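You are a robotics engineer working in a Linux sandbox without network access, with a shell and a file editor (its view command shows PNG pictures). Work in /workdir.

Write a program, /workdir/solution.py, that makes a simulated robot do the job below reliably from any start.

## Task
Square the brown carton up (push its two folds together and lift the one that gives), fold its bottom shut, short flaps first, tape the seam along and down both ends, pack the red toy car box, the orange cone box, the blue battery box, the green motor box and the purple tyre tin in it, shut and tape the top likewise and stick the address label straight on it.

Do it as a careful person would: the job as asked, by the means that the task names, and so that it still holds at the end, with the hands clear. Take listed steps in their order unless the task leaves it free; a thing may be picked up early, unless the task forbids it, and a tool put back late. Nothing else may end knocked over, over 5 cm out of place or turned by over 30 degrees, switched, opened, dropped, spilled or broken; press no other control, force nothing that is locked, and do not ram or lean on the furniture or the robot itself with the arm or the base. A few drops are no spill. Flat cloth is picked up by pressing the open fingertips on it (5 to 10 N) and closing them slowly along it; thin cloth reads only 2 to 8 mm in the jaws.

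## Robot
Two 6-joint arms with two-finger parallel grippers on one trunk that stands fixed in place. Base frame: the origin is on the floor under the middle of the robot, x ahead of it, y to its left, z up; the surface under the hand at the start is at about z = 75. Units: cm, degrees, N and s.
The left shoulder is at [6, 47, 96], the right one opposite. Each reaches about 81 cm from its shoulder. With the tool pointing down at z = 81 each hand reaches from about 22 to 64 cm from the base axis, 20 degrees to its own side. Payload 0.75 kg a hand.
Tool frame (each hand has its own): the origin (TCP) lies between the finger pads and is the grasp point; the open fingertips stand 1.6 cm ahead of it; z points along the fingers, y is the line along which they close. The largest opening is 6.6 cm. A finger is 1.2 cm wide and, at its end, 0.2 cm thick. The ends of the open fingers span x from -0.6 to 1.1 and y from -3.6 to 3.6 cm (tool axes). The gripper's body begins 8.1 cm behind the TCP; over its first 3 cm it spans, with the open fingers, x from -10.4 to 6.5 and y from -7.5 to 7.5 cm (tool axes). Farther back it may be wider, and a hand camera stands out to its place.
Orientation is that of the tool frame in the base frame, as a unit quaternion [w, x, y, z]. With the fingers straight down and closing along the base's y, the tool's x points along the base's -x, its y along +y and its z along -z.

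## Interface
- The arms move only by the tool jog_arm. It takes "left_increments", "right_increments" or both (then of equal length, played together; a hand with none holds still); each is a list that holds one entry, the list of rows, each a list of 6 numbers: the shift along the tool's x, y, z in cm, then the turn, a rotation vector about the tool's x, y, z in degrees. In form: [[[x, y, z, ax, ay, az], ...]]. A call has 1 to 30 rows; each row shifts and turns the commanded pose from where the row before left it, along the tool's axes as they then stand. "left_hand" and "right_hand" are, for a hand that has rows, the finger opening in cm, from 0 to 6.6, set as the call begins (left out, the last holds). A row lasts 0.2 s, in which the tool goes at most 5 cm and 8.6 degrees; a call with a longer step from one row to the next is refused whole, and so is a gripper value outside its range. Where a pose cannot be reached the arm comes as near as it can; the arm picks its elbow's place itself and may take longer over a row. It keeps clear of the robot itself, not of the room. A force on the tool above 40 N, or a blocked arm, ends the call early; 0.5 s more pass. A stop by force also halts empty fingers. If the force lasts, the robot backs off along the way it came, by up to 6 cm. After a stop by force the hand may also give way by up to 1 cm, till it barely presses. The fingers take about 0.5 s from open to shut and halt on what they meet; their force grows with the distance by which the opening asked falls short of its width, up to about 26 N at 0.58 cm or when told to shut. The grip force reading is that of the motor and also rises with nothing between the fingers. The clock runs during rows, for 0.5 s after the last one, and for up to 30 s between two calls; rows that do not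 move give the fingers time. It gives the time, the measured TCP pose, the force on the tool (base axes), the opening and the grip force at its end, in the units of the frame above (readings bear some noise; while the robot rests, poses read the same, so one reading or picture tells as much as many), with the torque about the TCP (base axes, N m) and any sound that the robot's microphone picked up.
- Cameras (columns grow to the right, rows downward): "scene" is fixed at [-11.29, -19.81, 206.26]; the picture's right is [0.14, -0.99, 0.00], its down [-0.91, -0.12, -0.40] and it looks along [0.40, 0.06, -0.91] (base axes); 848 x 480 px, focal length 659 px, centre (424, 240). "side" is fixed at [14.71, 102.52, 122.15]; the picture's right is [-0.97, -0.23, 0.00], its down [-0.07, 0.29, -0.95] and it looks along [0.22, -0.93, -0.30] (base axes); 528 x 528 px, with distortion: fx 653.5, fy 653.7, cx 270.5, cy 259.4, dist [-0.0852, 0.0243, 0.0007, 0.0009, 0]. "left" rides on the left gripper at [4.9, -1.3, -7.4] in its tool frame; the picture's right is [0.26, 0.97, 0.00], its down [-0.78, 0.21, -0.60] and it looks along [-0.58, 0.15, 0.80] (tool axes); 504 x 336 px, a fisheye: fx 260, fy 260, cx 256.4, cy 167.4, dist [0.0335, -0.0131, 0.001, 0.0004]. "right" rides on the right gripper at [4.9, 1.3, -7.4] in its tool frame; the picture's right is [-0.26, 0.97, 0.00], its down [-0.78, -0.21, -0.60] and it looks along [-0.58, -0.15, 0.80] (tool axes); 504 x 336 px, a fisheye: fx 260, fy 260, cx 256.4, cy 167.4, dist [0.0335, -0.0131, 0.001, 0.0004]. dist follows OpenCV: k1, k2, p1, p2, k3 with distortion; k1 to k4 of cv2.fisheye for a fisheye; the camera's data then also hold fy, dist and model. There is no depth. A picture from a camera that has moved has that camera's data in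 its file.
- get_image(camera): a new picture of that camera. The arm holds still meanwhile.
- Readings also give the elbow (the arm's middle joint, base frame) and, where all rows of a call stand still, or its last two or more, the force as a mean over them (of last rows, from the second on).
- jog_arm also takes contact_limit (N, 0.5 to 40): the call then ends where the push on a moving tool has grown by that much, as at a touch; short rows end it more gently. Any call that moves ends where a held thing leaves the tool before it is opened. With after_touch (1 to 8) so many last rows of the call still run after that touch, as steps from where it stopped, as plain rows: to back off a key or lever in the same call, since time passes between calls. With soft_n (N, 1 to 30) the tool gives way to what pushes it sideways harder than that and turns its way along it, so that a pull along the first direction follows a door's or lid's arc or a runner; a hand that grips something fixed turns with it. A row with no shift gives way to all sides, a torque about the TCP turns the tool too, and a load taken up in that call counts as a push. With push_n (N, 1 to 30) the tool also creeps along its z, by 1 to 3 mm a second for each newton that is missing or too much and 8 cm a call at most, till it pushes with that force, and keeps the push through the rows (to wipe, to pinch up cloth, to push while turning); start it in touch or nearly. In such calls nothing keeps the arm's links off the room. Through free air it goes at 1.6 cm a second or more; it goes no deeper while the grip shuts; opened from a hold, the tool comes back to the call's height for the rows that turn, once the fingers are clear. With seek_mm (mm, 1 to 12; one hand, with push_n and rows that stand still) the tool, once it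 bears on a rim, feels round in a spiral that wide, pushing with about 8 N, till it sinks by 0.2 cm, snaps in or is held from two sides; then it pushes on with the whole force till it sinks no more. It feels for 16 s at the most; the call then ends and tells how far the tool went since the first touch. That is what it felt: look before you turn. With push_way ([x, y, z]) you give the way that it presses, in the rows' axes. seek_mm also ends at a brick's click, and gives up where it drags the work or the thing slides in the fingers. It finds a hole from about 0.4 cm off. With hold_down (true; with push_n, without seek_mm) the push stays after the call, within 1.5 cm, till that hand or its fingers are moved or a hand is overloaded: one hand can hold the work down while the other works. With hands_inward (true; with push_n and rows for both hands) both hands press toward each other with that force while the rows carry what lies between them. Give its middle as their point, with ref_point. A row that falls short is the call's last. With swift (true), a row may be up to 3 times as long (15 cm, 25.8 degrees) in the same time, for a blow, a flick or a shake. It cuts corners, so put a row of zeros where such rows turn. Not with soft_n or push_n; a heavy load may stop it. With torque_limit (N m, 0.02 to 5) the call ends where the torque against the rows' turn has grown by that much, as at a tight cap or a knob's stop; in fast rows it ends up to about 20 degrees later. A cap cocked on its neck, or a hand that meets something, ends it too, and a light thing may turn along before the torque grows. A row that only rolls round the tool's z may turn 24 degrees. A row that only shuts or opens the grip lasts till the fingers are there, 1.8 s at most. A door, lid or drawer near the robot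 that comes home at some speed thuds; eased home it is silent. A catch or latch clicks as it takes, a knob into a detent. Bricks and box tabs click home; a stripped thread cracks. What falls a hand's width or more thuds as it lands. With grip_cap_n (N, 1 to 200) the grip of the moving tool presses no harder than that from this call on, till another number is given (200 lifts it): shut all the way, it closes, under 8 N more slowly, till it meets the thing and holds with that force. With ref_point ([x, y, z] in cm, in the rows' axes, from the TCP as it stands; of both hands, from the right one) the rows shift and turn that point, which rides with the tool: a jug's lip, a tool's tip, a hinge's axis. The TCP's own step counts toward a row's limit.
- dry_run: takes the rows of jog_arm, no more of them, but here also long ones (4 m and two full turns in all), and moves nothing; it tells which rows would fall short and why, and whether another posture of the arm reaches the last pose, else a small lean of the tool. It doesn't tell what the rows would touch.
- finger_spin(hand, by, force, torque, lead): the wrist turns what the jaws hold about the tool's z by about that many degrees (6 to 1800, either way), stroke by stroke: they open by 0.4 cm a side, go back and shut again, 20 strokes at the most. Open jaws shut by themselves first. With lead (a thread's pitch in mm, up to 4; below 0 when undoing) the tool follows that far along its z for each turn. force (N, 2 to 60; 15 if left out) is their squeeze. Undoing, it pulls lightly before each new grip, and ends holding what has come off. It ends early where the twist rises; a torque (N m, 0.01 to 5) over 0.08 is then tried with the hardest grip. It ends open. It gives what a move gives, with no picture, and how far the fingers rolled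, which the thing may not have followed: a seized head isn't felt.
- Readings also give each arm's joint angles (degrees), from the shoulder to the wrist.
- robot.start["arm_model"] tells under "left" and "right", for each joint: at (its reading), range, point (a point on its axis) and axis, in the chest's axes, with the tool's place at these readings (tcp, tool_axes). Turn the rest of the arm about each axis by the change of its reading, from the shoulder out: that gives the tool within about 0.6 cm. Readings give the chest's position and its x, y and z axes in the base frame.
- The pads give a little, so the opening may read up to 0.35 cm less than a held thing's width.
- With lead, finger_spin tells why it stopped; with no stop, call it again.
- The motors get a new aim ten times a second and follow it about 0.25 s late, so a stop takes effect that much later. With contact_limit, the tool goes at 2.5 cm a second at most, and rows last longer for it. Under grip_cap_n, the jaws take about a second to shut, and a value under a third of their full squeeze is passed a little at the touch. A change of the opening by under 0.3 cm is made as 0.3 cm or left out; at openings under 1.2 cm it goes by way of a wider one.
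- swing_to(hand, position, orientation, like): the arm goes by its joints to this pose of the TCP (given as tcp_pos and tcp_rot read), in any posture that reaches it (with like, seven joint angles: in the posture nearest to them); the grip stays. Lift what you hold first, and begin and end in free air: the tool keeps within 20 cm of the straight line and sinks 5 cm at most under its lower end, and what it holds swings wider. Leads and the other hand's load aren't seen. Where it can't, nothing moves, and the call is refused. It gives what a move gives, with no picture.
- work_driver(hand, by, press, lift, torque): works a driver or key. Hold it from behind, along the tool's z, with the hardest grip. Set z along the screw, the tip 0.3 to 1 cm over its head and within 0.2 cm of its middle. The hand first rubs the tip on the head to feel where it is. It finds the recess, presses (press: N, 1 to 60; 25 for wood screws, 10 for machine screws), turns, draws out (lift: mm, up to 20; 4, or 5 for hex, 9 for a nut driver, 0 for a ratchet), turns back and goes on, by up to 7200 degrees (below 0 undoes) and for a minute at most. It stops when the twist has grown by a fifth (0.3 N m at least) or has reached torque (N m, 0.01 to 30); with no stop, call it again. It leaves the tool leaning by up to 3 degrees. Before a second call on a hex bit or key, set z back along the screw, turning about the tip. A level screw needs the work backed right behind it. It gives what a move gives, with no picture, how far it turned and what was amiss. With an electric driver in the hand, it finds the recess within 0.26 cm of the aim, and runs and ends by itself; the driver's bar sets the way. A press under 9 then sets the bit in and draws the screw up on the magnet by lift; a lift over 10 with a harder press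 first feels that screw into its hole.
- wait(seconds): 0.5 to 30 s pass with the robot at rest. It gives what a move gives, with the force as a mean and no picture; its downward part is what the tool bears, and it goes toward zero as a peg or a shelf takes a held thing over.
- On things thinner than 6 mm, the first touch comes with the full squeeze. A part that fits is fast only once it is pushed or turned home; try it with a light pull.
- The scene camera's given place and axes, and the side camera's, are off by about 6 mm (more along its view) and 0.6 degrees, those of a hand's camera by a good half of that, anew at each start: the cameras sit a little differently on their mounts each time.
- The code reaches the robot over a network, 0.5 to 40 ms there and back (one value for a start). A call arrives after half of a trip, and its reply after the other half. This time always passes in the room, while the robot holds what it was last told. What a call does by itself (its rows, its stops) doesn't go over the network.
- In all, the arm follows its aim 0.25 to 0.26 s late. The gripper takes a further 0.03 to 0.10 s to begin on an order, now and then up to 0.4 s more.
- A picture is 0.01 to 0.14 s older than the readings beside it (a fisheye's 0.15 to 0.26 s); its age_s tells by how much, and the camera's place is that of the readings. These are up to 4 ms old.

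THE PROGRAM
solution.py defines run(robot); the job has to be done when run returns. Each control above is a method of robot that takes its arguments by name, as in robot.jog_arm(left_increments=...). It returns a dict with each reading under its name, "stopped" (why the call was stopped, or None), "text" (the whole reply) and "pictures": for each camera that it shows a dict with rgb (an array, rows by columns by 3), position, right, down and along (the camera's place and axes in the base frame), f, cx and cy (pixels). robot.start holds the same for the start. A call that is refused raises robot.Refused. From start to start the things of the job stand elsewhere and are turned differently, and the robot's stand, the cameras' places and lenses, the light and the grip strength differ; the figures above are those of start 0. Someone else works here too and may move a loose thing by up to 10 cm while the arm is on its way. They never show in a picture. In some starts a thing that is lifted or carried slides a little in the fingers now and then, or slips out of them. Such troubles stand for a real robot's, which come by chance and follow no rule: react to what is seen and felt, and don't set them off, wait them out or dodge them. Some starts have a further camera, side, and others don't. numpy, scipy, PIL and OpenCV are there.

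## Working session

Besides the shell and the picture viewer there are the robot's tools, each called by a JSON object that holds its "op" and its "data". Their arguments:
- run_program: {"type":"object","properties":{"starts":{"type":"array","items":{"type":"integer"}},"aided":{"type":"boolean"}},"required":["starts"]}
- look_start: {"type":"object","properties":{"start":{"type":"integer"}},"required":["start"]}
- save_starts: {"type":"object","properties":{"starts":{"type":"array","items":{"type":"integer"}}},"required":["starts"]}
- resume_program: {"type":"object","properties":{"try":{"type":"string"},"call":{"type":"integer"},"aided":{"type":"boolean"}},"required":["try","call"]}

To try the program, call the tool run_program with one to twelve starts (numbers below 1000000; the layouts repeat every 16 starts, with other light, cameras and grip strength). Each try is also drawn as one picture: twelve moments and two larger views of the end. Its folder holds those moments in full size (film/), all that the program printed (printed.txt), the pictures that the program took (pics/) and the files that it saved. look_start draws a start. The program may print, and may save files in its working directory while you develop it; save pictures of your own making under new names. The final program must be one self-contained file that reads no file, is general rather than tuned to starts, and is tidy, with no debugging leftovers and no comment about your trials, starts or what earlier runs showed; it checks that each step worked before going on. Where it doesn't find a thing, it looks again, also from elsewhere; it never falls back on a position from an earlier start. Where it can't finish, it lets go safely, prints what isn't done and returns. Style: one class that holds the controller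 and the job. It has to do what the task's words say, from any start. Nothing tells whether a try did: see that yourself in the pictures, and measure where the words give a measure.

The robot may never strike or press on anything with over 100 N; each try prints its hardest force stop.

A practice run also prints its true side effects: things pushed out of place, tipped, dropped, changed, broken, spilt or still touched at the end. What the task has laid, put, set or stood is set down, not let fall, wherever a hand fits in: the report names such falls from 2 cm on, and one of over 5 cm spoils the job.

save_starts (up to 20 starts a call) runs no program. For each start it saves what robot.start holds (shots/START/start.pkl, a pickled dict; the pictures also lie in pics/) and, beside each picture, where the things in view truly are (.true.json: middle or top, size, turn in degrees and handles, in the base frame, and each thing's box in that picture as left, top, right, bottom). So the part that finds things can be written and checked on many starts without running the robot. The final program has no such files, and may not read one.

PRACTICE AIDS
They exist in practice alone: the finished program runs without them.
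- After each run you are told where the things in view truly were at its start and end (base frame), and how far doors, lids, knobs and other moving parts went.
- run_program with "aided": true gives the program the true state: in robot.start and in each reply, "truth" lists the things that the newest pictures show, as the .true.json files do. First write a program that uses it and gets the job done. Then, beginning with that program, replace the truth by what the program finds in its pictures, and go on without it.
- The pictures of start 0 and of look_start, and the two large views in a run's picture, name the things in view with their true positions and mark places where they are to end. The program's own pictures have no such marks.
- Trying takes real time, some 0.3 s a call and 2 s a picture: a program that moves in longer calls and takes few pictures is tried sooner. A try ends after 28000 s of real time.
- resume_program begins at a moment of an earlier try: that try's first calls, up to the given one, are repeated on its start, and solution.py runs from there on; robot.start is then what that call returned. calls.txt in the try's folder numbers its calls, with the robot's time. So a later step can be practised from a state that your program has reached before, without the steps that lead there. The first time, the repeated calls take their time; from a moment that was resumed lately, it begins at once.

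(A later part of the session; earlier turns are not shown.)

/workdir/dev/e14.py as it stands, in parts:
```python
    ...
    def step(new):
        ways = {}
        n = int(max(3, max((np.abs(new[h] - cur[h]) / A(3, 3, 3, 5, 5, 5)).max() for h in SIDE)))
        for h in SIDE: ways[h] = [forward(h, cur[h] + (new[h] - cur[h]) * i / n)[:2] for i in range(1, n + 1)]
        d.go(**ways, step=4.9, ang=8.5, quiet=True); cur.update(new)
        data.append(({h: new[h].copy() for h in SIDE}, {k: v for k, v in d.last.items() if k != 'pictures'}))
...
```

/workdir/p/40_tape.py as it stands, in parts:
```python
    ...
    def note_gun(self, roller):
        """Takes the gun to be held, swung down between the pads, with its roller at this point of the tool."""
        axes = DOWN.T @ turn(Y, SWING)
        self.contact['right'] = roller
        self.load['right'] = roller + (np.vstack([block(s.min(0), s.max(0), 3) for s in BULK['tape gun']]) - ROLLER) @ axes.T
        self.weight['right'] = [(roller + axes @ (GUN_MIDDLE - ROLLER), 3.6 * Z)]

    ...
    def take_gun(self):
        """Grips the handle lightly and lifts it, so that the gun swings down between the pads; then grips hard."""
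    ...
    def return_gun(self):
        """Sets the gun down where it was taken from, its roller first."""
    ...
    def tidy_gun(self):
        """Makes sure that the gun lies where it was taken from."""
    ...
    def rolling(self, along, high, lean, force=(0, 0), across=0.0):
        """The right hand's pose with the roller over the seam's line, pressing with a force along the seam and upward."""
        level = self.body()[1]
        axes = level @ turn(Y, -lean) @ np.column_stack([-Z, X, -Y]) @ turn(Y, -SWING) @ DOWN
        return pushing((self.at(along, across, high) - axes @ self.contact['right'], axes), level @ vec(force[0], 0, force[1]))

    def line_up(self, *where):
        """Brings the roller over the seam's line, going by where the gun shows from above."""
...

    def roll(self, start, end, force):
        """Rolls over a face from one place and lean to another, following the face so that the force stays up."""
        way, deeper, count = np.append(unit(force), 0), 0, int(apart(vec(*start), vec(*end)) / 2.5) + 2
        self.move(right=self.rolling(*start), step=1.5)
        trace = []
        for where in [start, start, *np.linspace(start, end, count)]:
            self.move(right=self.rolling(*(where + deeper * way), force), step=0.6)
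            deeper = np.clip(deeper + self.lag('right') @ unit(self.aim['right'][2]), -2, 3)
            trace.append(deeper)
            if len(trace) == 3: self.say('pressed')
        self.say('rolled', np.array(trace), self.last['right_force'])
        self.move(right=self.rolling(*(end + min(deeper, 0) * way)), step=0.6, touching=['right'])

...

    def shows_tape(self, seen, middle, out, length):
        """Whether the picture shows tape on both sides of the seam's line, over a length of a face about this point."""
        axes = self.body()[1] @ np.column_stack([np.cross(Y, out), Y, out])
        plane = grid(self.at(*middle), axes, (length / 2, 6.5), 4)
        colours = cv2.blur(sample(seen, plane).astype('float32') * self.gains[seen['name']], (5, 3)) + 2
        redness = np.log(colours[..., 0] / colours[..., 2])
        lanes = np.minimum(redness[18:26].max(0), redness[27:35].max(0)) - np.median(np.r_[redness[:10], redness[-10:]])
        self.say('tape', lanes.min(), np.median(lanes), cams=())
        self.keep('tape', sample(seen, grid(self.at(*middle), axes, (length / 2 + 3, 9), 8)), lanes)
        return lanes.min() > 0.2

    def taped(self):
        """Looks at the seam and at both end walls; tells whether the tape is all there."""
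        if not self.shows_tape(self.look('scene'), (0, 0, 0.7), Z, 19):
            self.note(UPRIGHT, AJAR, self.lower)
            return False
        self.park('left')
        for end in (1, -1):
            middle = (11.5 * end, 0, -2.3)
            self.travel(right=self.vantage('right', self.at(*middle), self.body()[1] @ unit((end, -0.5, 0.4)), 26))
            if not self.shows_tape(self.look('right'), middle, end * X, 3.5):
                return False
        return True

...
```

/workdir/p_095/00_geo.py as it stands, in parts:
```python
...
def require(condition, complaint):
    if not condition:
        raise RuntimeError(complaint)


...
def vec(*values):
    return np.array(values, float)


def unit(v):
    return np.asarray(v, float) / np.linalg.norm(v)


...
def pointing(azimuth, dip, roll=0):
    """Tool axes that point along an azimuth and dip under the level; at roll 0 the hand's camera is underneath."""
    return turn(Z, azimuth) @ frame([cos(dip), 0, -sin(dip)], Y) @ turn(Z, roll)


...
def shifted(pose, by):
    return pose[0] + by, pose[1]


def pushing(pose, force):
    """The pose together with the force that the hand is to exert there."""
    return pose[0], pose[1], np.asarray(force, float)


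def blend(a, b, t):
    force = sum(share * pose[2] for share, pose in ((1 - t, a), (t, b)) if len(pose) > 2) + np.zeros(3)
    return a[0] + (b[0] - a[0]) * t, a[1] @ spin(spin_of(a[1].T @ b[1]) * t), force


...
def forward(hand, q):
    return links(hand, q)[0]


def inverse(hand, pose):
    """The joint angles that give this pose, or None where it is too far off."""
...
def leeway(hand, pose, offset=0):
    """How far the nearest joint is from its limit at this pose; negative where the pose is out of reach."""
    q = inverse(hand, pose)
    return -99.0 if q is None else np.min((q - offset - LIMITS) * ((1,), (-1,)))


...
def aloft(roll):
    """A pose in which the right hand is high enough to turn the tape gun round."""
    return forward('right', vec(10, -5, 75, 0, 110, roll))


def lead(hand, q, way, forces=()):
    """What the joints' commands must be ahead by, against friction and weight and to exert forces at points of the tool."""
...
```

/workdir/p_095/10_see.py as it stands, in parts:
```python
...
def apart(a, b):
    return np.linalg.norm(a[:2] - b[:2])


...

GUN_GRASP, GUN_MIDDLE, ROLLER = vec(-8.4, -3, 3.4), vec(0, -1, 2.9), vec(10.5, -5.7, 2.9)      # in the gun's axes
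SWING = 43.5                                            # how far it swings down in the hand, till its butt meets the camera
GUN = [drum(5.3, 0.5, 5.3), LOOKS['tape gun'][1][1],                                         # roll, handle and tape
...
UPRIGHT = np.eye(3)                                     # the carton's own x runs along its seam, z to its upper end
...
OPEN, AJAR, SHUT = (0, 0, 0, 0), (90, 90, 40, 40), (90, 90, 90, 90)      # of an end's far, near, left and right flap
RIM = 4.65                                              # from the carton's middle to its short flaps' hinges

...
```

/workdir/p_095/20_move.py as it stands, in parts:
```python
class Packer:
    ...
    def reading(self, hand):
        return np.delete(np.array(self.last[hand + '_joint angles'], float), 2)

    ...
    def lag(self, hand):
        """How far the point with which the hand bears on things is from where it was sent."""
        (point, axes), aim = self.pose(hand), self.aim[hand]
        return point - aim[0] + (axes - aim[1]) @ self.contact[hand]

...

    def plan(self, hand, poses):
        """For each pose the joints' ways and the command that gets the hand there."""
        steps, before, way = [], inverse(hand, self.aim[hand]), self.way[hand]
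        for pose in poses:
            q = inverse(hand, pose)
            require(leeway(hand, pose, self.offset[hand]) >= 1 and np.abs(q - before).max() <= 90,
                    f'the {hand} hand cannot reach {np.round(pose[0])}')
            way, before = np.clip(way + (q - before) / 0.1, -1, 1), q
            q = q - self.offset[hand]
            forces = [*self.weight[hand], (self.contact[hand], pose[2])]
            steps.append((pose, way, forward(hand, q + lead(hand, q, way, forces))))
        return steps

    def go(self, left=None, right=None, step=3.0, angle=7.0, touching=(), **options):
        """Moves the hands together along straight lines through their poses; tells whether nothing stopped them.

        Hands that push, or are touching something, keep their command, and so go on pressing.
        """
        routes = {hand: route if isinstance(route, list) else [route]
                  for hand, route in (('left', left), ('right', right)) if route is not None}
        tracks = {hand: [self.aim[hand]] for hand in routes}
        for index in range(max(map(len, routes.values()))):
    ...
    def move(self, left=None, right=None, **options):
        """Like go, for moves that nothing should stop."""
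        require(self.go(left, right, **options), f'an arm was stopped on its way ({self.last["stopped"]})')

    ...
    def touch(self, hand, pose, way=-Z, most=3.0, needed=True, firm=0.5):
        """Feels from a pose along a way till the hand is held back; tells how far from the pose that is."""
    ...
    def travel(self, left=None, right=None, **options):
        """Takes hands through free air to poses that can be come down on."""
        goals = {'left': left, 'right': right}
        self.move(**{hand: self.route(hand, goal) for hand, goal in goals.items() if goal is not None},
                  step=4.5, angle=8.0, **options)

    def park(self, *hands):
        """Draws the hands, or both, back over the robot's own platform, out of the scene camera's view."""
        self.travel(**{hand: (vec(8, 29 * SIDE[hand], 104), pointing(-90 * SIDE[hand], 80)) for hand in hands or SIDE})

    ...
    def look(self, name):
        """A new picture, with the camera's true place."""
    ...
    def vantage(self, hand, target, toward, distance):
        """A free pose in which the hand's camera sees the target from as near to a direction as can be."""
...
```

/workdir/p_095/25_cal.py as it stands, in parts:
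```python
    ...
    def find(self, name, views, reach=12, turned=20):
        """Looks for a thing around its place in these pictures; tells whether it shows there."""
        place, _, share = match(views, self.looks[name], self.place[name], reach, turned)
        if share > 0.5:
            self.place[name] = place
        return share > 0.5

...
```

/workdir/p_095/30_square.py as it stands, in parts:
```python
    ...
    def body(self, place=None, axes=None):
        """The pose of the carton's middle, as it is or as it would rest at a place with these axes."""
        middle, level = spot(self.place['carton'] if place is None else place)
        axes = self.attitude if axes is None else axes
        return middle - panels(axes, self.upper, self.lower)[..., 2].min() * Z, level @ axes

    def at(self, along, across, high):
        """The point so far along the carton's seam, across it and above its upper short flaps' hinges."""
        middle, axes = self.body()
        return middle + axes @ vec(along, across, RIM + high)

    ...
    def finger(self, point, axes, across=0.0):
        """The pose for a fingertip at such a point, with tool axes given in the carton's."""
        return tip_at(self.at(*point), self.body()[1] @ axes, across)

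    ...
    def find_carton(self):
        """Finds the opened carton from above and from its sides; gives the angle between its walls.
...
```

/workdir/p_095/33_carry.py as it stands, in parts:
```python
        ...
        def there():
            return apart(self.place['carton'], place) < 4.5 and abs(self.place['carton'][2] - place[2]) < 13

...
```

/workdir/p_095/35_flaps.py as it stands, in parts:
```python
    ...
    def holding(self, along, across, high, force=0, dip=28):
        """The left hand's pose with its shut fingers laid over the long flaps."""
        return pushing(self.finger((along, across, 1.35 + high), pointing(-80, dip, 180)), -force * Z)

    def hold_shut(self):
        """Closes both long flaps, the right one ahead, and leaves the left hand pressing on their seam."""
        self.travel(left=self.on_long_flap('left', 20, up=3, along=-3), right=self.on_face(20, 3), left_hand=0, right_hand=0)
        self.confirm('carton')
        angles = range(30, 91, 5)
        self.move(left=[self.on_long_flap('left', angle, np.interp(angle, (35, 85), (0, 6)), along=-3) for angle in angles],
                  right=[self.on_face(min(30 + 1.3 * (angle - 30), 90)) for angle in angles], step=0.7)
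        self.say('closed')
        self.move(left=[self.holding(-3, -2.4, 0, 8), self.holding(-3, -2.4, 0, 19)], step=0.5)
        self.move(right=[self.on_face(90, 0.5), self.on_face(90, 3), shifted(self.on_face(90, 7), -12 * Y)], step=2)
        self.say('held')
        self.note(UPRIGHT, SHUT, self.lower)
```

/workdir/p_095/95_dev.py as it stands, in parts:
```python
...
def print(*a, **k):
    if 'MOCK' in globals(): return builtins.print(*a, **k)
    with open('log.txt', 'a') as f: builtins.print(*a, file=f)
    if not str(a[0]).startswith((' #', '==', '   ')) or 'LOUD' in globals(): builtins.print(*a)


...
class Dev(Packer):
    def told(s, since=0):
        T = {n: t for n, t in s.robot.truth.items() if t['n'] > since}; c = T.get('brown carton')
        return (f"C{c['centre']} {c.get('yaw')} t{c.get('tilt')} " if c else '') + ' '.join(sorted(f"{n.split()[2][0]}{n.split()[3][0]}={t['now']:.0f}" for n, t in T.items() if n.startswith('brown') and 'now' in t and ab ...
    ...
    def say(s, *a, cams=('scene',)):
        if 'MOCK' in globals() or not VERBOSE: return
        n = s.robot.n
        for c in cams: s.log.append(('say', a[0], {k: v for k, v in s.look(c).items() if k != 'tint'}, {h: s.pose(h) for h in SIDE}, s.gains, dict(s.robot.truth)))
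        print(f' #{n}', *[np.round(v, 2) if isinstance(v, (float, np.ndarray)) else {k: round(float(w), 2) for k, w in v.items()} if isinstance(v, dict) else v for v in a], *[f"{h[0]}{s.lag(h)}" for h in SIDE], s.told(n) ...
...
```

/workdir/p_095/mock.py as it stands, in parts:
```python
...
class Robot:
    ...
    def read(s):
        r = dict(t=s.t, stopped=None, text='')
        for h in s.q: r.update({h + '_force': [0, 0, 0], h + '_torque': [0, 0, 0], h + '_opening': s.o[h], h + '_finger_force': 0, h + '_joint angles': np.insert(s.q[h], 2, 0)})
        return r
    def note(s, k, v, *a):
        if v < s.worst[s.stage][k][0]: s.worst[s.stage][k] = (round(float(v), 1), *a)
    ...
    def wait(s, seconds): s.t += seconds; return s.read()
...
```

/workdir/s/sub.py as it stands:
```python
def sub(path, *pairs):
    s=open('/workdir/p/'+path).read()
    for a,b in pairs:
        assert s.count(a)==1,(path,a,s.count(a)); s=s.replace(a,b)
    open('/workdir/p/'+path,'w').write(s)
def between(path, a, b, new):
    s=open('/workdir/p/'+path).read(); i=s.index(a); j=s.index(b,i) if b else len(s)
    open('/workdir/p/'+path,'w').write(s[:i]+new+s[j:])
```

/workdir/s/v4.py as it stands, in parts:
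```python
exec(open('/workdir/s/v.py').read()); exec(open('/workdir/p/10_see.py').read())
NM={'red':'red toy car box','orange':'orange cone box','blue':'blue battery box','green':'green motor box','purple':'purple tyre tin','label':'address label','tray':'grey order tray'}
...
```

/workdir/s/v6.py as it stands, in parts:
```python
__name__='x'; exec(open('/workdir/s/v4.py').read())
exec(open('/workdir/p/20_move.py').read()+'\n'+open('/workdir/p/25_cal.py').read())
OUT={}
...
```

```bash
cd /workdir && cat > x/slide.py <<'E'
LOUD = 1
def exp(s):
    s.hold_shut()
    def show(*a):
        n = s.robot.n; s.look('scene'); print(' ', *a, 'L', s.lag('left'), s.last['left_force'], 'R', s.lag('right'), s.last['right_force'], s.told(n)[:30])
    show('held')
    for down, shear in ((19, 0), (27, 0), (19, 5)):
        s.find('carton', [s.look('scene')], 3)
        L = s.body()[1]
        s.move(left=[s.holding(-3, -2.4, 0, 8), pushing(s.holding(-3, -2.4, 0), L @ vec(0, 0, -down)), pushing(s.holding(-3, -2.4, 0), L @ vec(shear, 0, -down))], step=0.5); show('press', down, shear)
        P = lambda a, h=-1.5, f=0: pushing(s.finger((a, 0, h), pointing(0, 88, 0)), L @ vec(-f, 0, 0))
        s.travel(right=P(15, 5), right_hand=0); s.move(right=P(15)); d = s.touch('right', P(14), -L[:, 0], 4, firm=0.4)
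        for f in (3, 5, 7, 9):
            s.move(right=P(14 - d, f=f), step=0.5); show('  push', f)
        s.move(right=[P(15), P(15, 6), s.finger((10, -12, 8), pointing(0, 88, 0))])
Dev.steps = lambda s: [('exp', lambda: exp(s))]
Dev.attempt = lambda s, what, step: step() or True
STEP = 0
E
V=0 p/x slide
```

```text
(no output)
```

{"op": "resume_program", "data": {"try": "095_start8", "call": 148, "aided": true}}

```text
start 8: the program ran to its end; ended at 310 s after 11 calls; force stops 0; side effects: parcel back bottom is still touched; parcel front bottom is still touched; picture: runs/097_start8/film.png
truly, at the start (base frame, cm): brown carton middle [37.6, -4.0, 75.2], turned -58.0 degrees; red toy car box middle [27.7, 29.3, 77.2], turned -90.0 degrees; brown carton inside top [33.8, -6.3, 82.8], turned -58.0 degrees; orange cone box middle [35.1, 29.7, 77.0], turned -90.0 degrees; blue battery box middle [42.0, 26.5, 77.2], turned -90.0 degrees; green motor box middle [36.1, 18.5, 76.9], turned -90.0 degrees; purple tyre tin middle [28.1, 18.1, 77.2], turned -90.0 degrees; address label middle [56.8, 17.8, 82.5], turned -97.0 degrees; brown carton left wall middle [35.7, -1.0, 75.8], turned to 2.0 degrees (shut 90.0, open 0.0); brown carton left bottom flap middle [28.5, -5.4, 75.8], turned to 0.0 degrees (shut 90.0, open 0.0); brown carton front bottom flap middle [30.0, -8.6, 75.2], turned to 0.0 degrees (shut 90.0, open 0.0); brown carton left top flap middle [43.0, 3.5, 75.8], turned to 0.0 degrees (shut 90.0, open 0.0); brown carton front top flap middle [45.1, 0.7, 75.2], turned to 0.0 degrees (shut 90.0, open 0.0); grey order tray middle [34.5, 24.5, 75.6], turned -90.0 degrees; brown carton back wall middle [45.4, -16.7, 76.1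], turned to 178.0 degrees (shut 90.0, open 0.0); brown carton back bottom flap middle [37.9, -21.4, 76.1], turned to 0.0 degrees (shut 90.0, open 0.0)
truly, at the end (base frame, cm): brown carton middle [39.7, -3.6, 87.6], turned 165.0 degrees; red toy car box middle [27.7, 29.3, 77.2], turned -90.0 degrees; brown carton inside top [37.8, -11.0, 92.1], turned 165.0 degrees; orange cone box middle [35.1, 29.7, 77.0], turned -90.0 degrees; blue battery box middle [42.0, 26.5, 77.2], turned -90.0 degrees; green motor box middle [36.1, 18.5, 76.9], turned -90.0 degrees; purple tyre tin middle [28.1, 18.1, 77.2], turned -90.0 degrees; address label middle [56.8, 17.8, 82.5], turned -97.0 degrees; brown carton right bottom flap middle [30.5, -9.1, 92.3], turned to 90.0 degrees (shut 90.0, open 0.0); brown carton back bottom flap middle [36.5, -14.7, 92.7], turned to 90.3 degrees (shut 90.0, open 0.0); brown carton front bottom flap middle [38.7, -7.3, 92.9], turned to 87.5 degrees (shut 90.0, open 0.0); brown carton back wall middle [35.5, -18.4, 87.6], turned to 91.0 degrees (shut 90.0, open 0.0); brown carton right wall middle [26.8, -8.1, 87.6], turned to 89.0 degrees (shut 90.0, open 0.0); brown carton left bottom flap middle [44.8, -12.8, 92.3], turned to 90.0 degrees (shut 90.0, open 0.0); brown carton left wall middle [48.4, -13.9, 87.6], turned to 89.0 degrees (shut 90.0, open 0.0); brown carton right top flap middle [26.8, -8.1, 79.1], turned to -0.0 degrees (shut 90.0, open 0.0)
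truly, parts that move: brown carton left wall turns from 90 (shut) to 0 (open) degrees: 2 at the start, 2 to 91.3 on the way, 89 at the end; brown carton left bottom flap turns from 90 (shut) to 0 (open) degrees: 0 at the start, 0 to 111.9 on the way, 90 at the end; brown carton front bottom flap turns from 90 (shut) to 0 (open) degrees: 0 at the start, -3.8 to 87.8 on the way, 87.5 at the end; brown carton left top flap turns from 90 (shut) to 0 (open) degrees: 0 at the start, 0 to 0 on the way, 0 at the end; brown carton front top flap turns from 90 (shut) to 0 (open) degrees: 0 at the start, 0 to 1.4 on the way, 0.8 at the end; brown carton back wall turns from 90 (shut) to 0 (open) degrees: 178 at the start, 88.7 to 178 on the way, 91 at the end; brown carton back bottom flap turns from 90 (shut) to 0 (open) degrees: 0 at the start, -1.5 to 90.3 on the way, 90.3 at the end; brown carton right bottom flap turns from 90 (shut) to 0 (open) degrees: -0 at the start, -0 to 92.8 on the way, 90 at the end
from 095_start8/state_148.pkl
  held L [-0.2  0.3 -0.7] [-1.2, 1.4, 11.6] R [-0.   0.1 -0.2] [5.8, 2.1, -1.1] C[39.7, -3.6, 87.6] 165.0 t90 
  press 19 0 L [-0.1  0.3 -0.7] [-4.5, 4.1, 14.6] R [-0.1  0.1 -0.1] [3.9, 2.4, -1.0] C[39.7, -3.6, 87.6] 165.0 t90 
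FAIL exp 159 the right hand cannot reach [ 53. -15.  99.]
```

```bash
cd /workdir && cat > x/slide.py <<'E'
LOUD = 1
def exp(s):
    s.hold_shut()
    def show(*a):
        n = s.robot.n; s.look('scene'); print(' ', *a, 'L', s.lag('left'), s.last['left_force'], s.last['left_torque'], 'R', s.lag('right'), s.last['right_force'], s.told(n)[:25])
    show('held'); s.last = s.robot.wait(seconds=2); show('waited')
    for down, shear in ((19, 0), (32, 0), (19, 5)):
        s.find('carton', [s.look('scene')], 3)
        L = s.body()[1]
        s.move(left=[s.holding(-3, -2.4, 0, 8), pushing(s.holding(-3, -2.4, 0), L @ vec(0, 0, -down)), pushing(s.holding(-3, -2.4, 0), L @ vec(shear, 0, -down))], step=0.5); show('press', down, shear)
        print('   dq', inverse('left', s.sent['left']) - s.reading('left'))
        R = pointing(100, 45, 180)
        P = lambda a, h=-1.5, f=0: pushing(s.finger((a, 0.5, h), R), L @ vec(-f, 0, 0))
        s.travel(right=P(16, 5), right_hand=0); s.move(right=P(16)); d = s.touch('right', P(15), -L[:, 0], 5, firm=0.4); show('touch', d)
        for f in (3, 6, 9, 12):
            s.move(right=P(15 - d, f=f), step=0.5); show('  push', f)
        s.move(right=[P(16), P(16, 6), s.finger((10, -12, 8), R)])
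Dev.steps = lambda s: [('exp', lambda: exp(s))]
Dev.attempt = lambda s, what, step: step() or True
STEP = 0
E
V=0 p/x slide
```

```text
(no output)
```

{"op": "resume_program", "data": {"try": "095_start8", "call": 148, "aided": true}}

```text
start 8: the program ran to its end; ended at 366 s after 78 calls; force stops 0; side effects: parcel back bottom is still touched; parcel front bottom is still touched; picture: runs/098_start8/film.png
truly, at the start (base frame, cm): brown carton middle [37.6, -4.0, 75.2], turned -58.0 degrees; red toy car box middle [27.7, 29.3, 77.2], turned -90.0 degrees; brown carton inside top [33.8, -6.3, 82.8], turned -58.0 degrees; orange cone box middle [35.1, 29.7, 77.0], turned -90.0 degrees; blue battery box middle [42.0, 26.5, 77.2], turned -90.0 degrees; green motor box middle [36.1, 18.5, 76.9], turned -90.0 degrees; purple tyre tin middle [28.1, 18.1, 77.2], turned -90.0 degrees; address label middle [56.8, 17.8, 82.5], turned -97.0 degrees; brown carton left wall middle [35.7, -1.0, 75.8], turned to 2.0 degrees (shut 90.0, open 0.0); brown carton left bottom flap middle [28.5, -5.4, 75.8], turned to 0.0 degrees (shut 90.0, open 0.0); brown carton front bottom flap middle [30.0, -8.6, 75.2], turned to 0.0 degrees (shut 90.0, open 0.0); brown carton left top flap middle [43.0, 3.5, 75.8], turned to 0.0 degrees (shut 90.0, open 0.0); brown carton front top flap middle [45.1, 0.7, 75.2], turned to 0.0 degrees (shut 90.0, open 0.0); grey order tray middle [34.5, 24.5, 75.6], turned -90.0 degrees; brown carton back wall middle [45.4, -16.7, 76.1], turned to 178.0 degrees (shut 90.0, open 0.0); brown carton back bottom flap middle [37.9, -21.4, 76.1], turned to 0.0 degrees (shut 90.0, open 0.0)
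truly, at the end (base frame, cm): brown carton middle [39.0, -3.1, 87.6], turned 165.0 degrees; red toy car box middle [27.7, 29.3, 77.2], turned -90.0 degrees; brown carton inside top [37.0, -10.5, 92.1], turned 165.0 degrees; orange cone box middle [35.1, 29.7, 77.0], turned -90.0 degrees; blue battery box middle [42.0, 26.5, 77.2], turned -90.0 degrees; green motor box middle [36.1, 18.5, 76.9], turned -90.0 degrees; purple tyre tin middle [28.1, 18.1, 77.2], turned -90.0 degrees; address label middle [56.8, 17.8, 82.5], turned -97.0 degrees; brown carton back bottom flap middle [35.6, -14.2, 92.7], turned to 90.3 degrees (shut 90.0, open 0.0); brown carton front bottom flap middle [38.0, -6.8, 92.9], turned to 87.8 degrees (shut 90.0, open 0.0); brown carton right bottom flap middle [29.7, -8.6, 92.3], turned to 90.0 degrees (shut 90.0, open 0.0); brown carton left bottom flap middle [43.9, -12.3, 92.3], turned to 90.0 degrees (shut 90.0, open 0.0); brown carton back wall middle [34.6, -17.8, 87.6], turned to 91.4 degrees (shut 90.0, open 0.0); brown carton right wall middle [26.0, -7.5, 87.6], turned to 88.6 degrees (shut 90.0, open 0.0); brown carton left wall middle [47.6, -13.4, 87.6], turned to 88.6 degrees (shut 90.0, open 0.0); brown carton back top flap middle [34.6, -17.9, 78.8], turned to -0.7 degrees (shut 90.0, open 0.0)
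truly, parts that move: brown carton left wall turns from 90 (shut) to 0 (open) degrees: 2 at the start, 2 to 89 on the way, 88.6 at the end; brown carton left bottom flap turns from 90 (shut) to 0 (open) degrees: 0 at the start, 0 to 90 on the way, 90 at the end; brown carton front bottom flap turns from 90 (shut) to 0 (open) degrees: 0 at the start, 0 to 88 on the way, 87.8 at the end; brown carton left top flap turns from 90 (shut) to 0 (open) degrees: 0 at the start, 0 to 0 on the way, 0 at the end; brown carton front top flap turns from 90 (shut) to 0 (open) degrees: 0 at the start, 0 to 2.4 on the way, 2.4 at the end; brown carton back wall turns from 90 (shut) to 0 (open) degrees: 178 at the start, 91 to 178 on the way, 91.4 at the end; brown carton back bottom flap turns from 90 (shut) to 0 (open) degrees: 0 at the start, 0 to 90.3 on the way, 90.3 at the end; brown carton back top flap turns from 90 (shut) to 0 (open) degrees: 1.6 at the start, -0.7 to 1.6 on the way, -0.7 at the end
11] R [-0.1  0.  -0.1] [5.8, 2.3, 0.1] C[39.7, -3.6, 87.6] 165.0
   dq [-0.1  1.2  0.  -1.5 -0.   1. ]
  touch 2.7317139915071915 L [-0.1  0.2 -0.7] [-2.5, 0.5, 14.3] [-0.11, -0.06, 0.13] R [ 0.6 -0.4 -0.1] [12.9, 2.4, -2.2] C[39.7, -3.6, 87.6] 165.0
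    push 3 L [-0.2  0.2 -0.7] [-2.1, 0.9, 14.0] [-0.15, -0.03, 0.13] R [-0.1  0.1  0.1] [-5.7, -3.8, 1.1] C[39.7, -3.6, 87.6] 165.0
    push 6 L [-0.2  0.2 -0.7] [-1.8, 1.3, 14.9] [-0.15, -0.09, 0.08] R [-0.1  0.1  0. ] [-2.3, -4.6, 0.0] C[39.7, -3.6, 87.6] 165.0
    push 9 L [-0.2  0.2 -0.7] [-2.3, 1.4, 14.6] [-0.18, -0.05, 0.1] R [-0.1  0.1  0. ] [6.8, -2.1, 3.9] C[39.7, -3.6, 87.6] 165.0
    push 12 L [-0.2  0.2 -0.7] [-0.9, 0.3, 13.7] [-0.18, -0.05, 0.05] R [-0.4  0.3  0.1] [4.3, -3.2, 3.5] C[39.5, -3.5, 87.6] 165.0
  press 32 0 L [-0.2  0.4 -0.7] [4.8, -6.0, 29.9] [-0.22, -0.13, 0.01] R [ 0.1  0.2 -0. ] [6.5, 2.0, -0.7] C[39.5, -3.4, 87.6] 165.0
   dq [ 0.1  3.3  1.6 -2.6 -0.5  0.8]
  touch 2.5811687502855785 L [-0.3  0.5 -0.7] [1.6, -2.9, 30.2] [-0.26, -0.15, -0.03] R [ 0.4 -0.2 -0.1] [12.4, 2.5, -1.7] C[39.5, -3.5, 87.6] 165.0
    push 3 L [-0.3  0.5 -0.7] [2.4, -3.6, 30.3] [-0.29, -0.07, 0.01] R [-0.1  0.1  0.1] [-6.9, -3.8, 1.3] C[39.5, -3.5, 87.6] 165.0
    push 6 L [-0.3  0.5 -0.7] [0.6, -3.1, 30.5] [-0.26, -0.1, -0.01] R [-0.1  0.   0. ] [-2.7, -3.0, 3.4] C[39.5, -3.5, 87.6] 165.0
    push 9 L [-0.3  0.5 -0.7] [1.4, -0.9, 30.6] [-0.28, -0.08, 0.05] R [-0.1  0.  -0. ] [2.6, -3.7, 3.6] C[39.5, -3.5, 87.6] 165.0
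    push 12 L [-0.4  0.5 -0.8] [1.6, -2.7, 30.4] [-0.26, -0.1, -0.01] R [-0.2  0.1 -0. ] [8.2, -3.0, 3.4] C[39.5, -3.5, 87.6] 165.0
  press 19 5 L [ 0.5  0.6 -0.7] [1.8, -2.4, 14.4] [-0.08, 0.01, -0.2] R [ 0.2  0.  -0.4] [7.0, 1.1, -0.4] C[39.6, -3.4, 87.6] 165.0
   dq [-0.1  0.9  0.2 -1.2 -0.2  0.9]
  touch 2.780434235610563 L [ 0.6  0.7 -0.7] [0.1, -0.5, 14.8] [-0.12, -0.01, -0.12] R [ 0.5 -0.3 -0.1] [13.7, 3.2, -1.1] C[39.5, -3.5, 87.6] 165.0
    push 3 L [ 0.6  0.7 -0.7] [0.9, -0.4, 13.4] [-0.11, -0.01, -0.15] R [-0.1  0.1  0. ] [-6.8, -3.3, 0.1] C[39.5, -3.5, 87.6] 164.0
    push 6 L [ 0.6  0.7 -0.7] [0.0, -0.7, 14.2] [-0.1, -0.02, -0.08] R [-0.1  0.1  0.1] [-1.3, -4.6, 0.9] C[39.5, -3.5, 87.6] 164.0
    push 9 L [ 0.7  0.7 -0.7] [1.2, -0.6, 14.7] [-0.15, -0.03, -0.08] R [-0.1  0.1  0.1] [3.1, -3.5, 2.3] C[39.5, -3.5, 87.6] 164.0
    push 12 L [ 0.7  0.7 -0.7] [1.5, -1.5, 13.6] [-0.17, 0.02, -0.05] R [-0.5  0.4  0.1] [2.3, -2.6, 0.4] C[39.0, -3.2, 87.6] 165.0
== 0 exp #226 t=366
ALL DONE
```

```bash
cd /workdir && cat s/sub.py && cat p/mockpatch.py && cat p/25_cal.py | sed -n 1,108p
```

```text
def sub(path, *pairs):
    s=open('/workdir/p/'+path).read()
    for a,b in pairs:
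        assert s.count(a)==1,(path,a,s.count(a)); s=s.replace(a,b)
    open('/workdir/p/'+path,'w').write(s)
def between(path, a, b, new):
    s=open('/workdir/p/'+path).read(); i=s.index(a); j=s.index(b,i) if b else len(s)
    open('/workdir/p/'+path,'w').write(s[:i]+new+s[j:])
import sys
def _touch(s, hand, pose, way=-Z, most=3, needed=True, firm=.5):
    s.move(**{hand: pose if firm == .5 else shifted(pose, (most - 1.4) * way)}); return 0 if needed is False or most < 4 else 1.5
Packer.touch = _touch
_mr = Packer.make_room
def _make_room(s):
    def find(name, *a, **k):
        b = sys._getframe(1).f_locals.get('best')
        if name == 'carton' and b is not None: s.place[name] = b
    s.seek = find; _mr(s); del s.seek
Packer.make_room = _make_room
_lag = Packer.lag
def _lag2(s, hand):
    n = sys._getframe(1).f_code.co_name
    if n == 'tip_forward': return vec(0, .6 * SIDE[hand], 0) * (sys._getframe(1).f_locals['gap'] < -.5)
    return vec(0, -1, 0) if n == 'raise_fold' else vec(0, 0, 0) if n in ('roll', 'crease') else _lag(s, hand)
Packer.lag = _lag2
_tip = Packer.tip
def _tip2(s, hand, across=0.0):
    p = _tip(s, hand, across)
    return p - 2 * Y if sys._getframe(1).f_code.co_name == 'span' and hand == 'right' and p[2] > 80 else p
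Packer.tip = _tip2
Packer.find_carton = lambda s: (s.stand_back(), 90)[1]
Packer.confirm = lambda s, n: 0
Packer.shows_tape = lambda s, *a: True
fit = lambda views, colour, model, guess, steps: (guess, 1, 1)
_pick = Packer.pick
def _pick2(s, name, *a):
    s.handled = list(GOODS) + ['tray']; return _pick(s, name, *a)
Packer.pick = _pick2
def _opening(s, hand):
    n = sys._getframe(1).f_code.co_name
    return .25 if n == 'carry' else 3.5 if n in ('holds', 'put') else 2.2 if n == 'take_gun' else s.last[hand + '_opening']
Packer.opening = _opening
def _on(s):
    s.park(); s.n_on = getattr(s, 'n_on', 0) + 1; return None if s.n_on == 1 else vec(*s.at(0, 2.5, 0)[:2], s.place['carton'][2])
Packer.label_on_carton = _on
    # ------------------------------------------------------------ finding things

    def find(self, name, views, reach=12, turned=20):
        """Looks for a thing around its place in these pictures; tells whether it shows there."""
        place, _, share = match(views, self.looks[name], self.place[name], reach, turned)
        if share > 0.5:
            self.place[name] = place
        return share > 0.5

    def seek(self, name, views, reach=12, turned=20):
        """Finds a thing in these pictures, or else farther off and from elsewhere; gives the pictures that showed it."""
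        for toward in ((0, 0, 1), (-1, 0, 1), (0, 1, 1), (0, -1, 1), None):
            if self.find(name, views, reach, turned):
                return views
            require(toward, f'the {name} is not to be seen')
            hand, reach, turned = 'left' if self.place[name][1] > -5 else 'right', np.maximum(reach, 20), max(turned, 45)
            self.park()
            views = [self.look('scene')]
            self.travel(**{hand: self.vantage(hand, spot(self.place[name])[0], unit(toward), 45), hand + '_hand': 6.6})
            views.append(self.look(hand))

    def confirm(self, name):
        """Makes sure from above that a thing has not been moved since it was found."""
        views, before = [self.look('scene')], self.place[name]
        colour, solids = self.looks[name]
        place, score, _ = match(views, self.looks[name], before, 12, 14)
        gain = score - agreement(views, colour, [within(before, points) for points in solids])[0]
        self.say('confirm', apart(place, before), gain, cams=())
        if apart(place, before) > 1.5 and gain > 40:
            self.place[name] = place
            raise RuntimeError(f'the {name} has been moved')

    def take_stock(self, overview):
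        """Finds the table's edge and the things of the job."""
        plane = grid(vec(35, -5, TABLE), np.eye(3), (22, 55), 4)
        wood = np.percentile(sample(overview, plane, likeness(overview, 'yellow')), 75, axis=0)
        self.place['table'] = vec(plane[0, np.argmin(np.cumsum(wood - 0.3)), 0], 0, 0)
        for name, middle, reach, turned in (('carton', (45, -15), (20, 30), 45), ('purple tin', (42, 10), (24, 35), 0),
                                            ('label', (55, 5), (22, 35), 40), ('tape gun', (48, -48), (20, 22), 50)):
            self.place[name] = vec(*middle, 0)
            self.seek(name, [overview], reach, turned)
        for name in GOODS:
            self.place[name] = self.place['purple tin']
            self.seek(name, [overview], 22, 90)
        self.place['tray'] = np.mean([self.place[name] for name in GOODS], axis=0) * (1, 1, 0)
        self.seek('tray', [overview], 8, 90)

    def get_bearings(self):
        """Finds the things, and learns where the hands and the cameras truly are."""
        for _ in range(3):
            self.park()
            self.gains['scene'] = balance([self.look('scene')])
            overview, views = self.look('scene'), []
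            self.take_stock(overview)
            for hand, share, tilts in (
                    ('left', 0.3, ((0, 40, -120), (-60, 60, 0), (-120, 40, -120), (30, 40, 120), (-90, 40, 120), (0, 60, -60))),
                    ('right', 0.7, ((60, 60, 0), (90, 60, -60), (0, 45, 120), (-30, 60, -120), (120, 40, 120), (90, 40, -120)))):
                target = spot((1 - share) * self.place['tray'] + share * self.place['carton'])[0]
                for tilt in tilts:
                    pose = self.viewpoint(hand, target, pointing(*tilt), 34)
                    if leeway(hand, pose) > 4 and self.deficit(hand, pose) < 0:
                        self.travel(**{hand: pose})
                        views.append(self.look(hand))
                self.gains[hand] = balance([seen for seen in views if seen['name'] == hand])
                self.park(hand)
            if self.calibrate(overview, views):
                return self.take_stock(self.look('scene'))
        raise RuntimeError('the cameras do not agree')

    def calibrate(self, overview, views):
        """Finds the errors of joints and cameras that make the views agree with the overview; tells whether they do."""
        spreads = np.r_[[1.2, 0.6, 0.8, 2.5, 1.6, 0.8] * 2, [0.5, 0.5, 0.8, 0.5, 0.5, 0.5], [0.3] * 12]
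        marks = [(pixel(overview, within(self.place[name], point)), within(self.place[name], point), name, half)
                 for name in MARKS for point, half in MARKS[name]]
        first = np.array([mark[1] for mark in marks])

        def arranged(errors):
            parts = (errors * spreads).reshape(5, 6)
            offset, camera_error = dict(zip(SIDE, parts)), dict(zip(('scene', *SIDE), parts[2:]))
            scene, *hands = [self.placed(seen, offset, camera_error) for seen in (overview, *views)]
            rays = (first - overview['position']) @ overview['axes'] @ scene['axes'].T
            return offset, camera_error, scene, hands, cast(scene, scene['position'] + rays, first)

        def misses(errors):
            *_, hands, points = arranged(errors)
            return np.vstack([pixel(seen, points[list(found)]) - np.reshape(list(found.values()), (-1, 2))
                              for seen, found in zip(hands, sightings)])

        def residuals(errors):
            miss = misses(errors) / tolerance
            square = (miss ** 2).sum(1, keepdims=True) + 1e-9
            return np.append(2 * miss * np.sqrt(np.log1p(square) / square), errors)

        errors = np.zeros(len(spreads))
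        for reach, tolerances in ((6, (12, 4)), (2, (2,)), (1, (1.5,))):
            _, _, scene, hands, points = arranged(errors)
            sightings = [{index: at for index, (point, (_, _, name, half)) in enumerate(zip(points, marks))
                          if (at := recognise(scene, seen, point, turn(Z, self.place[name][2]), half, reach)) is not None}
                         for seen in hands]
            for tolerance in tolerances:
                errors = least_squares(residuals, errors, ftol=1e-4).x
        self.offset, self.camera_error = arranged(errors)[:2]
        for hand in SIDE:
            self.aim[hand] = self.pose(hand)
        owners = np.repeat([seen['name'] for seen in views], [len(found) for found in sightings])
        good = np.linalg.norm(misses(errors), axis=1) < 2
        return all(good[owners == hand].sum() >= max(12, 0.6 * (owners == hand).sum()) for hand in SIDE)
```

```bash
cd /workdir && cat > /tmp/e.py <<'E'
exec(open('s/sub.py').read())
sub('10_see.py', ("vec(-8.4, -3, 3.4)", "vec(-8.4, -3, 2.3)"), ("SWING = 43.5 ", "SWING = 40.0 "),
    ("RIM = 4.65  ", "SEAM, NEAR, FAR = 0, -1, 1                              # the faces that the tape runs over\nWALL, TOP, FOOT = 12.45, 1.9, -5.2                      # where the roller's axis lies on them, and where the tape ends\nRIM = 4.65  "))
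between('20_move.py', "    def plan(self", "    def go(self", '''    def plan(self, hand, poses):
        """For each pose the ways in which the joints then strive, and the command that gets the hand there."""
        def joints(pose, force):
            q, forces = inverse(hand, pose) - self.offset[hand], [*self.weight[hand], (self.contact[hand], force)]
            return q, forces, q + lead(hand, q, 0, forces)

        steps, way = [], self.way[hand]
        before = joints(self.aim[hand], blend(self.aim[hand], self.aim[hand], 0)[2])[2]
        for pose in poses:
            require(leeway(hand, pose, self.offset[hand]) >= 1, f'the {hand} hand cannot reach {np.round(pose[0])}')
            q, forces, urge = joints(pose, pose[2])
            require(np.abs(urge - before).max() <= 90, f'the {hand} wrist would have to flip at {np.round(pose[0])}')
            way, before = np.clip(way + (urge - before) / 0.1, -1, 1), urge
            steps.append((pose, way, forward(hand, q + lead(hand, q, way, forces))))
        return steps

''')
sub('35_flaps.py', ("[self.holding(-3, -2.4, 0, 8), self.holding(-3, -2.4, 0, 19)]", "[self.holding(-3, -2.4, 0, 8), self.holding(-3, -2.4, 0, 15)]"))
between('40_tape.py', "    def roll(self", "    def shows_tape", '''    def roll(self, start, end, force, slack=0.0):
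        """Rolls over a face from one place and lean to another, reaching as much deeper as keeps the force up.

        The slack is how far the gun is expected to turn in the jaws under that force.
        """
        way, deeper = unit(force) @ ((1, 0, 1.7), (0, 1, 0)), slack
        self.move(right=self.rolling(*start), step=1.5)
        trace = []
        for where in [start, start, *np.linspace(start, end, int(apart(vec(*start), vec(*end)) / 2.5) + 2)]:
            self.move(right=self.rolling(*(where + deeper * way), force), step=0.6)
            deeper = np.clip(deeper + self.lag('right') @ unit(self.aim['right'][2]), slack - 3, slack + 2)
            trace.append(deeper)
            if len(trace) == 3: self.say('pressed', self.last['right_torque'][1])
        self.say('rolled', np.array(trace), self.last['right_torque'][1], self.last['left_force'][2])
        self.move(right=self.rolling(*(end + min(deeper, 0) * way)), step=0.6, touching=['right'])

    def feel_top(self):
        """Learns where the roller is, by looking at the gun over the carton and by touching the top with it."""
        self.travel(right=aloft(90))
        self.find('carton', [self.look('scene')], 4)
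        self.travel(right=self.rolling(4, TOP + 3.5, 15, across=-20))
        self.move(right=self.rolling(8.5, TOP + 3.5, 15, across=-12))
        self.line_up(8.5, TOP + 3.5, 15)
        self.move(right=self.rolling(8.5, TOP + 1.5, 15))
        sunk = self.touch('right', self.rolling(8.5, TOP + 1.5, 15), most=4.5) - 1.5
        self.note_gun(self.contact['right'] + sunk * self.aim['right'][1][2])
        self.say('felt', sunk)
        self.line_up(8.5, TOP + 1.2, 15)

    def hold_down(self, along, across, force):
        """Presses with the left hand on another spot of the upper end."""
        self.move(left=[shifted(self.aim['left'], up * Z) for up in (0, 2)], step=1)
        self.move(left=[self.holding(along, across, high, push, 33) for high, push in ((2, 0), (0, 0), (0, force))], step=1)

    def tape_seam(self):
        """Rolls tape along the seam; the left hand moves aside once the flaps are held by it."""
        self.move(right=self.rolling(10.5, TOP + 1, 15), step=1)
        self.roll((10.5, TOP, 15), (3.5, TOP, 5), (0, -8))
        self.move(right=self.rolling(3.5, TOP, 5, (0, -8)))
        self.hold_down(0, 5, 15)
        self.roll((3.5, TOP, 5), (-10.5, TOP, 12), (0, -8))
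        self.move(right=[self.rolling(-11, TOP + 4, 12), self.rolling(-6, TOP + 4, 12, across=-15)], step=2)
        self.hold_down(-1, 0, 21)

    def tape_near_wall(self):
        """Turns the gun round aloft, and rolls tape down the near wall."""
        self.travel(right=aloft(90))
        self.travel(right=aloft(-130))
        self.find('carton', [self.look('scene')], 4)
        self.travel(right=self.rolling(-WALL - 2, TOP + 6, 60, across=-8))
        self.line_up(-WALL - 2, TOP + 2, 60)
        self.move(right=self.rolling(-WALL - 1.5, -0.5, 60), step=1)
        self.roll((-WALL, -0.5, 60), (-WALL, FOOT, 60), (6.5, 0), 1)
        self.move(right=[self.rolling(-WALL - 2, FOOT, 60), self.rolling(-WALL - 2, TOP + 6, 60, across=-8)], step=1.5)
        self.travel(right=aloft(-130))

    def tape_far_wall(self):
        """Rolls tape up the far wall, with the gun as upright as the arm's reach allows."""
        lean = max((0, 4, 8, 12), key=lambda lean: min(leeway('right', self.rolling(WALL + 1.5, FOOT, lean)), 14))
        self.move(right=[self.rolling(WALL + 1.5, TOP + 1.2, 20), self.rolling(WALL + 1.5, FOOT, lean)], step=1.5)
        self.roll((WALL, FOOT, lean), (WALL, -0.3, lean + 5), (-6.5, 0), 3.5)
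        self.move(right=[self.rolling(WALL + 1.5, 0, 15), self.rolling(WALL + 1, TOP + 3.5, 20),
                         self.rolling(4, TOP + 3.5, 15, across=-20)], step=1.5)

    def tape(self, faces):
        """Tapes these faces while the left hand holds the carton; the far wall, which strains the grip, comes last."""
        if SEAM in faces:
            self.hold_shut()
        else:
            self.travel(left=self.holding(-1, 0, 4, dip=33), left_hand=0)
            self.hold_down(-1, 0, 21)
        self.take_gun()
        self.feel_top()
        if SEAM in faces:
            self.tape_seam()
        if NEAR in faces:
            self.tape_near_wall()
        if FAR in faces:
            if NEAR in faces:
                self.feel_top()
            self.tape_far_wall()
        self.move(left=[self.holding(-1, 0, 0, dip=33), self.holding(-1, 4, 5, dip=33)], step=1)
        self.return_gun()

''')
between('40_tape.py', "    def taped(self", None, '''    def bare_faces(self):
        """Looks at the seam and at both end walls; gives those that lack tape."""
        if self.upper != SHUT or not self.shows_tape(self.look('scene'), (0, 0, 0.7), Z, 19):
            self.note(UPRIGHT, AJAR, self.lower)
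            return [SEAM, NEAR, FAR]
        self.park('left')
        bare = []
        for end in (FAR, NEAR):
            middle = (11.5 * end, 0, -2.3)
            self.travel(right=self.vantage('right', self.at(*middle), self.body()[1] @ unit((end, -0.5, 0.4)), 26))
            if not self.shows_tape(self.look('right'), middle, end * X, 3.5):
                bare.append(end)
        return bare

    def seal(self):
        """Tapes the upper end shut."""
        if faces := self.bare_faces():
            self.tape(faces)
            self.find_carton()
            require(not self.bare_faces(), 'some of the tape is missing')
        self.tidy_gun()
''')
E
python /tmp/e.py && p/b && (time python p/mock.py 0 3 8 12 2>&1 | tail -30)
```

```text
park           lim=((29.7,l,4,12),12) arms=((12.2,12),12) room=((15.6,l,12,tabl),8) speed=((-6.4,r,12),8)
1  the carton up lim=((6.5,l,5,956),8) arms=((8.0,953),8) room=((-0.1,r,886,top),8) speed=((-10.0,l,1642),12)
2 standing it up lim=((27.4,r,2,991),0) arms=((19.2,997),0) room=((1.1,r,993,plat),0) speed=((-11.3,r,997),0)
3 ts bottom shut lim=((17.6,l,4,1095),0) arms=((0.7,1088),0) room=((9.0,l,1108,plat),8) speed=((-10.9,l,1102),12)
4 ing its bottom lim=((15.5,r,4,1204),12) arms=((1.8,1350),0) room=((-1.4,r,1202,tabl),3) speed=((-10.8,l,1158),0)
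5 urning it over lim=((8.3,r,5,994),0) arms=((14.6,1038),12) room=((1.1,r,994,plat),8) speed=((-11.5,r,991),0)
6 ng the red box lim=((5.3,r,4,1471),0) arms=((16.6,1519),0) room=((0.4,r,1528,top),0) speed=((-11.7,r,1528),8)
7 the orange box lim=((17.5,l,1,1515),12) arms=((15.7,1519),0) room=((0.4,l,1515,top),0) speed=((-11.4,l,1514),8)
8 g the blue box lim=((14.9,l,1,1515),12) arms=((15.7,1519),0) room=((0.0,l,1476,tabl),12) speed=((-10.8,r,1526),8)
9  the green box lim=((12.3,r,4,1529),12) arms=((18.8,1471),3) room=((1.7,l,1486,top),3) speed=((-10.7,r,1471),12)
10 the purple tin lim=((18.7,l,1,1515),12) arms=((20.1,1471),8) room=((1.5,l,1486,top),8) speed=((-10.7,r,1471),12)
11 g its top shut lim=((15.2,l,1,1112),0) arms=((0.6,1121),12) room=((3.2,l,1112,plat),8) speed=((-11.8,l,1102),12)
12 taping its top lim=((14.0,l,1,1350),0) arms=((1.7,1350),0) room=((-1.4,r,1202,tabl),3) speed=((-11.1,r,1422),3)
13 g the label on lim=((14.3,l,1,1595),0) arms=((0.3,1594),0) room=((1.3,l,1563,tabl),8) speed=((-9.7,l,1559),8)
time 1108
real	0m49.186s
user	1m36.846s
sys	0m0.099s
```

{"op": "resume_program", "data": {"try": "095_start8", "call": 148, "aided": true}}

```text
start 8: the program ran to its end; ended at 550 s after 142 calls; force stops 3, the hardest at 56 N; side effects: none; picture: runs/099_start8/film.png
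truly, at the start (base frame, cm): brown carton middle [37.6, -4.0, 75.2], turned -58.0 degrees; red toy car box middle [27.7, 29.3, 77.2], turned -90.0 degrees; brown carton inside top [33.8, -6.3, 82.8], turned -58.0 degrees; orange cone box middle [35.1, 29.7, 77.0], turned -90.0 degrees; blue battery box middle [42.0, 26.5, 77.2], turned -90.0 degrees; green motor box middle [36.1, 18.5, 76.9], turned -90.0 degrees; purple tyre tin middle [28.1, 18.1, 77.2], turned -90.0 degrees; address label middle [56.8, 17.8, 82.5], turned -97.0 degrees; brown carton left wall middle [35.7, -1.0, 75.8], turned to 2.0 degrees (shut 90.0, open 0.0); brown carton left bottom flap middle [28.5, -5.4, 75.8], turned to 0.0 degrees (shut 90.0, open 0.0); brown carton front bottom flap middle [30.0, -8.6, 75.2], turned to 0.0 degrees (shut 90.0, open 0.0); brown carton left top flap middle [43.0, 3.5, 75.8], turned to 0.0 degrees (shut 90.0, open 0.0); brown carton front top flap middle [45.1, 0.7, 75.2], turned to 0.0 degrees (shut 90.0, open 0.0); grey order tray middle [34.5, 24.5, 75.6], turned -90.0 degrees; brown carton back wall middle [45.4, -16.7, 76.1], turned to 178.0 degrees (shut 90.0, open 0.0); brown carton back bottom flap middle [37.9, -21.4, 76.1], turned to 0.0 degrees (shut 90.0, open 0.0)
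truly, at the end (base frame, cm): brown carton middle [40.0, -0.7, 87.6], turned 167.0 degrees; red toy car box middle [27.7, 29.3, 77.2], turned -90.0 degrees; brown carton inside top [38.4, -8.2, 92.1], turned 167.0 degrees; orange cone box middle [35.1, 29.7, 77.0], turned -90.0 degrees; blue battery box middle [42.0, 26.5, 77.2], turned -90.0 degrees; green motor box middle [36.1, 18.5, 76.9], turned -90.0 degrees; purple tyre tin middle [28.1, 18.1, 77.2], turned -90.0 degrees; address label middle [56.8, 17.8, 82.5], turned -97.0 degrees; brown carton right bottom flap middle [31.0, -6.7, 92.3], turned to 90.0 degrees (shut 90.0, open 0.0); brown carton back bottom flap middle [37.2, -11.9, 92.7], turned to 90.3 degrees (shut 90.0, open 0.0); brown carton front bottom flap middle [39.2, -4.5, 92.7], turned to 90.3 degrees (shut 90.0, open 0.0); brown carton right wall middle [27.3, -5.8, 87.6], turned to 88.8 degrees (shut 90.0, open 0.0); brown carton back wall middle [36.4, -15.7, 87.6], turned to 91.2 degrees (shut 90.0, open 0.0); brown carton left bottom flap middle [45.4, -9.7, 92.3], turned to 90.0 degrees (shut 90.0, open 0.0); brown carton right top flap middle [27.3, -5.8, 79.1], turned to -0.0 degrees (shut 90.0, open 0.0); brown carton back top flap middle [36.3, -16.0, 78.8], turned to -4.5 degrees (shut 90.0, open 0.0)
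truly, parts that move: brown carton left wall turns from 90 (shut) to 0 (open) degrees: 2 at the start, 2 to 89 on the way, 88.8 at the end; brown carton left bottom flap turns from 90 (shut) to 0 (open) degrees: 0 at the start, 0 to 90.1 on the way, 90 at the end; brown carton front bottom flap turns from 90 (shut) to 0 (open) degrees: 0 at the start, 0 to 90.4 on the way, 90.3 at the end; brown carton left top flap turns from 90 (shut) to 0 (open) degrees: 0 at the start, 0 to 0 on the way, 0 at the end; brown carton front top flap turns from 90 (shut) to 0 (open) degrees: 0 at the start, 0 to 2.9 on the way, 2.9 at the end; brown carton back wall turns from 90 (shut) to 0 (open) degrees: 178 at the start, 91 to 178 on the way, 91.2 at the end; brown carton back bottom flap turns from 90 (shut) to 0 (open) degrees: 0 at the start, 0 to 90.3 on the way, 90.3 at the end; brown carton back top flap turns from 90 (shut) to 0 (open) degrees: 1.6 at the start, -4.6 to 2.2 on the way, -4.5 at the end
from 095_start8/state_148.pkl
While taping its bottom: an arm was stopped on its way (stopped in row 28 (right hand): the held thing left the tool; the commanded pose is now the measured one)
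While taping its bottom: an arm was stopped on its way (stopped in row 22 (right hand): the force on the tool passed its limit at 54 N (the readings are from after the stop); the commanded pose is now the measured one)
While taping its bottom: the handle is not between the fingers
While taping its bottom: an arm was stopped on its way (stopped in row 22 (right hand): the force on the tool passed its limit at 56 N (the readings are from after the stop); the commanded pose is now the measured one)
While taping its bottom: an arm was stopped on its way (stopped in row 16 (right hand): the force on the tool passed its limit at 53 N (the readings are from after the stop); the commanded pose is now the measured one)
FAIL taping its bottom 290
```

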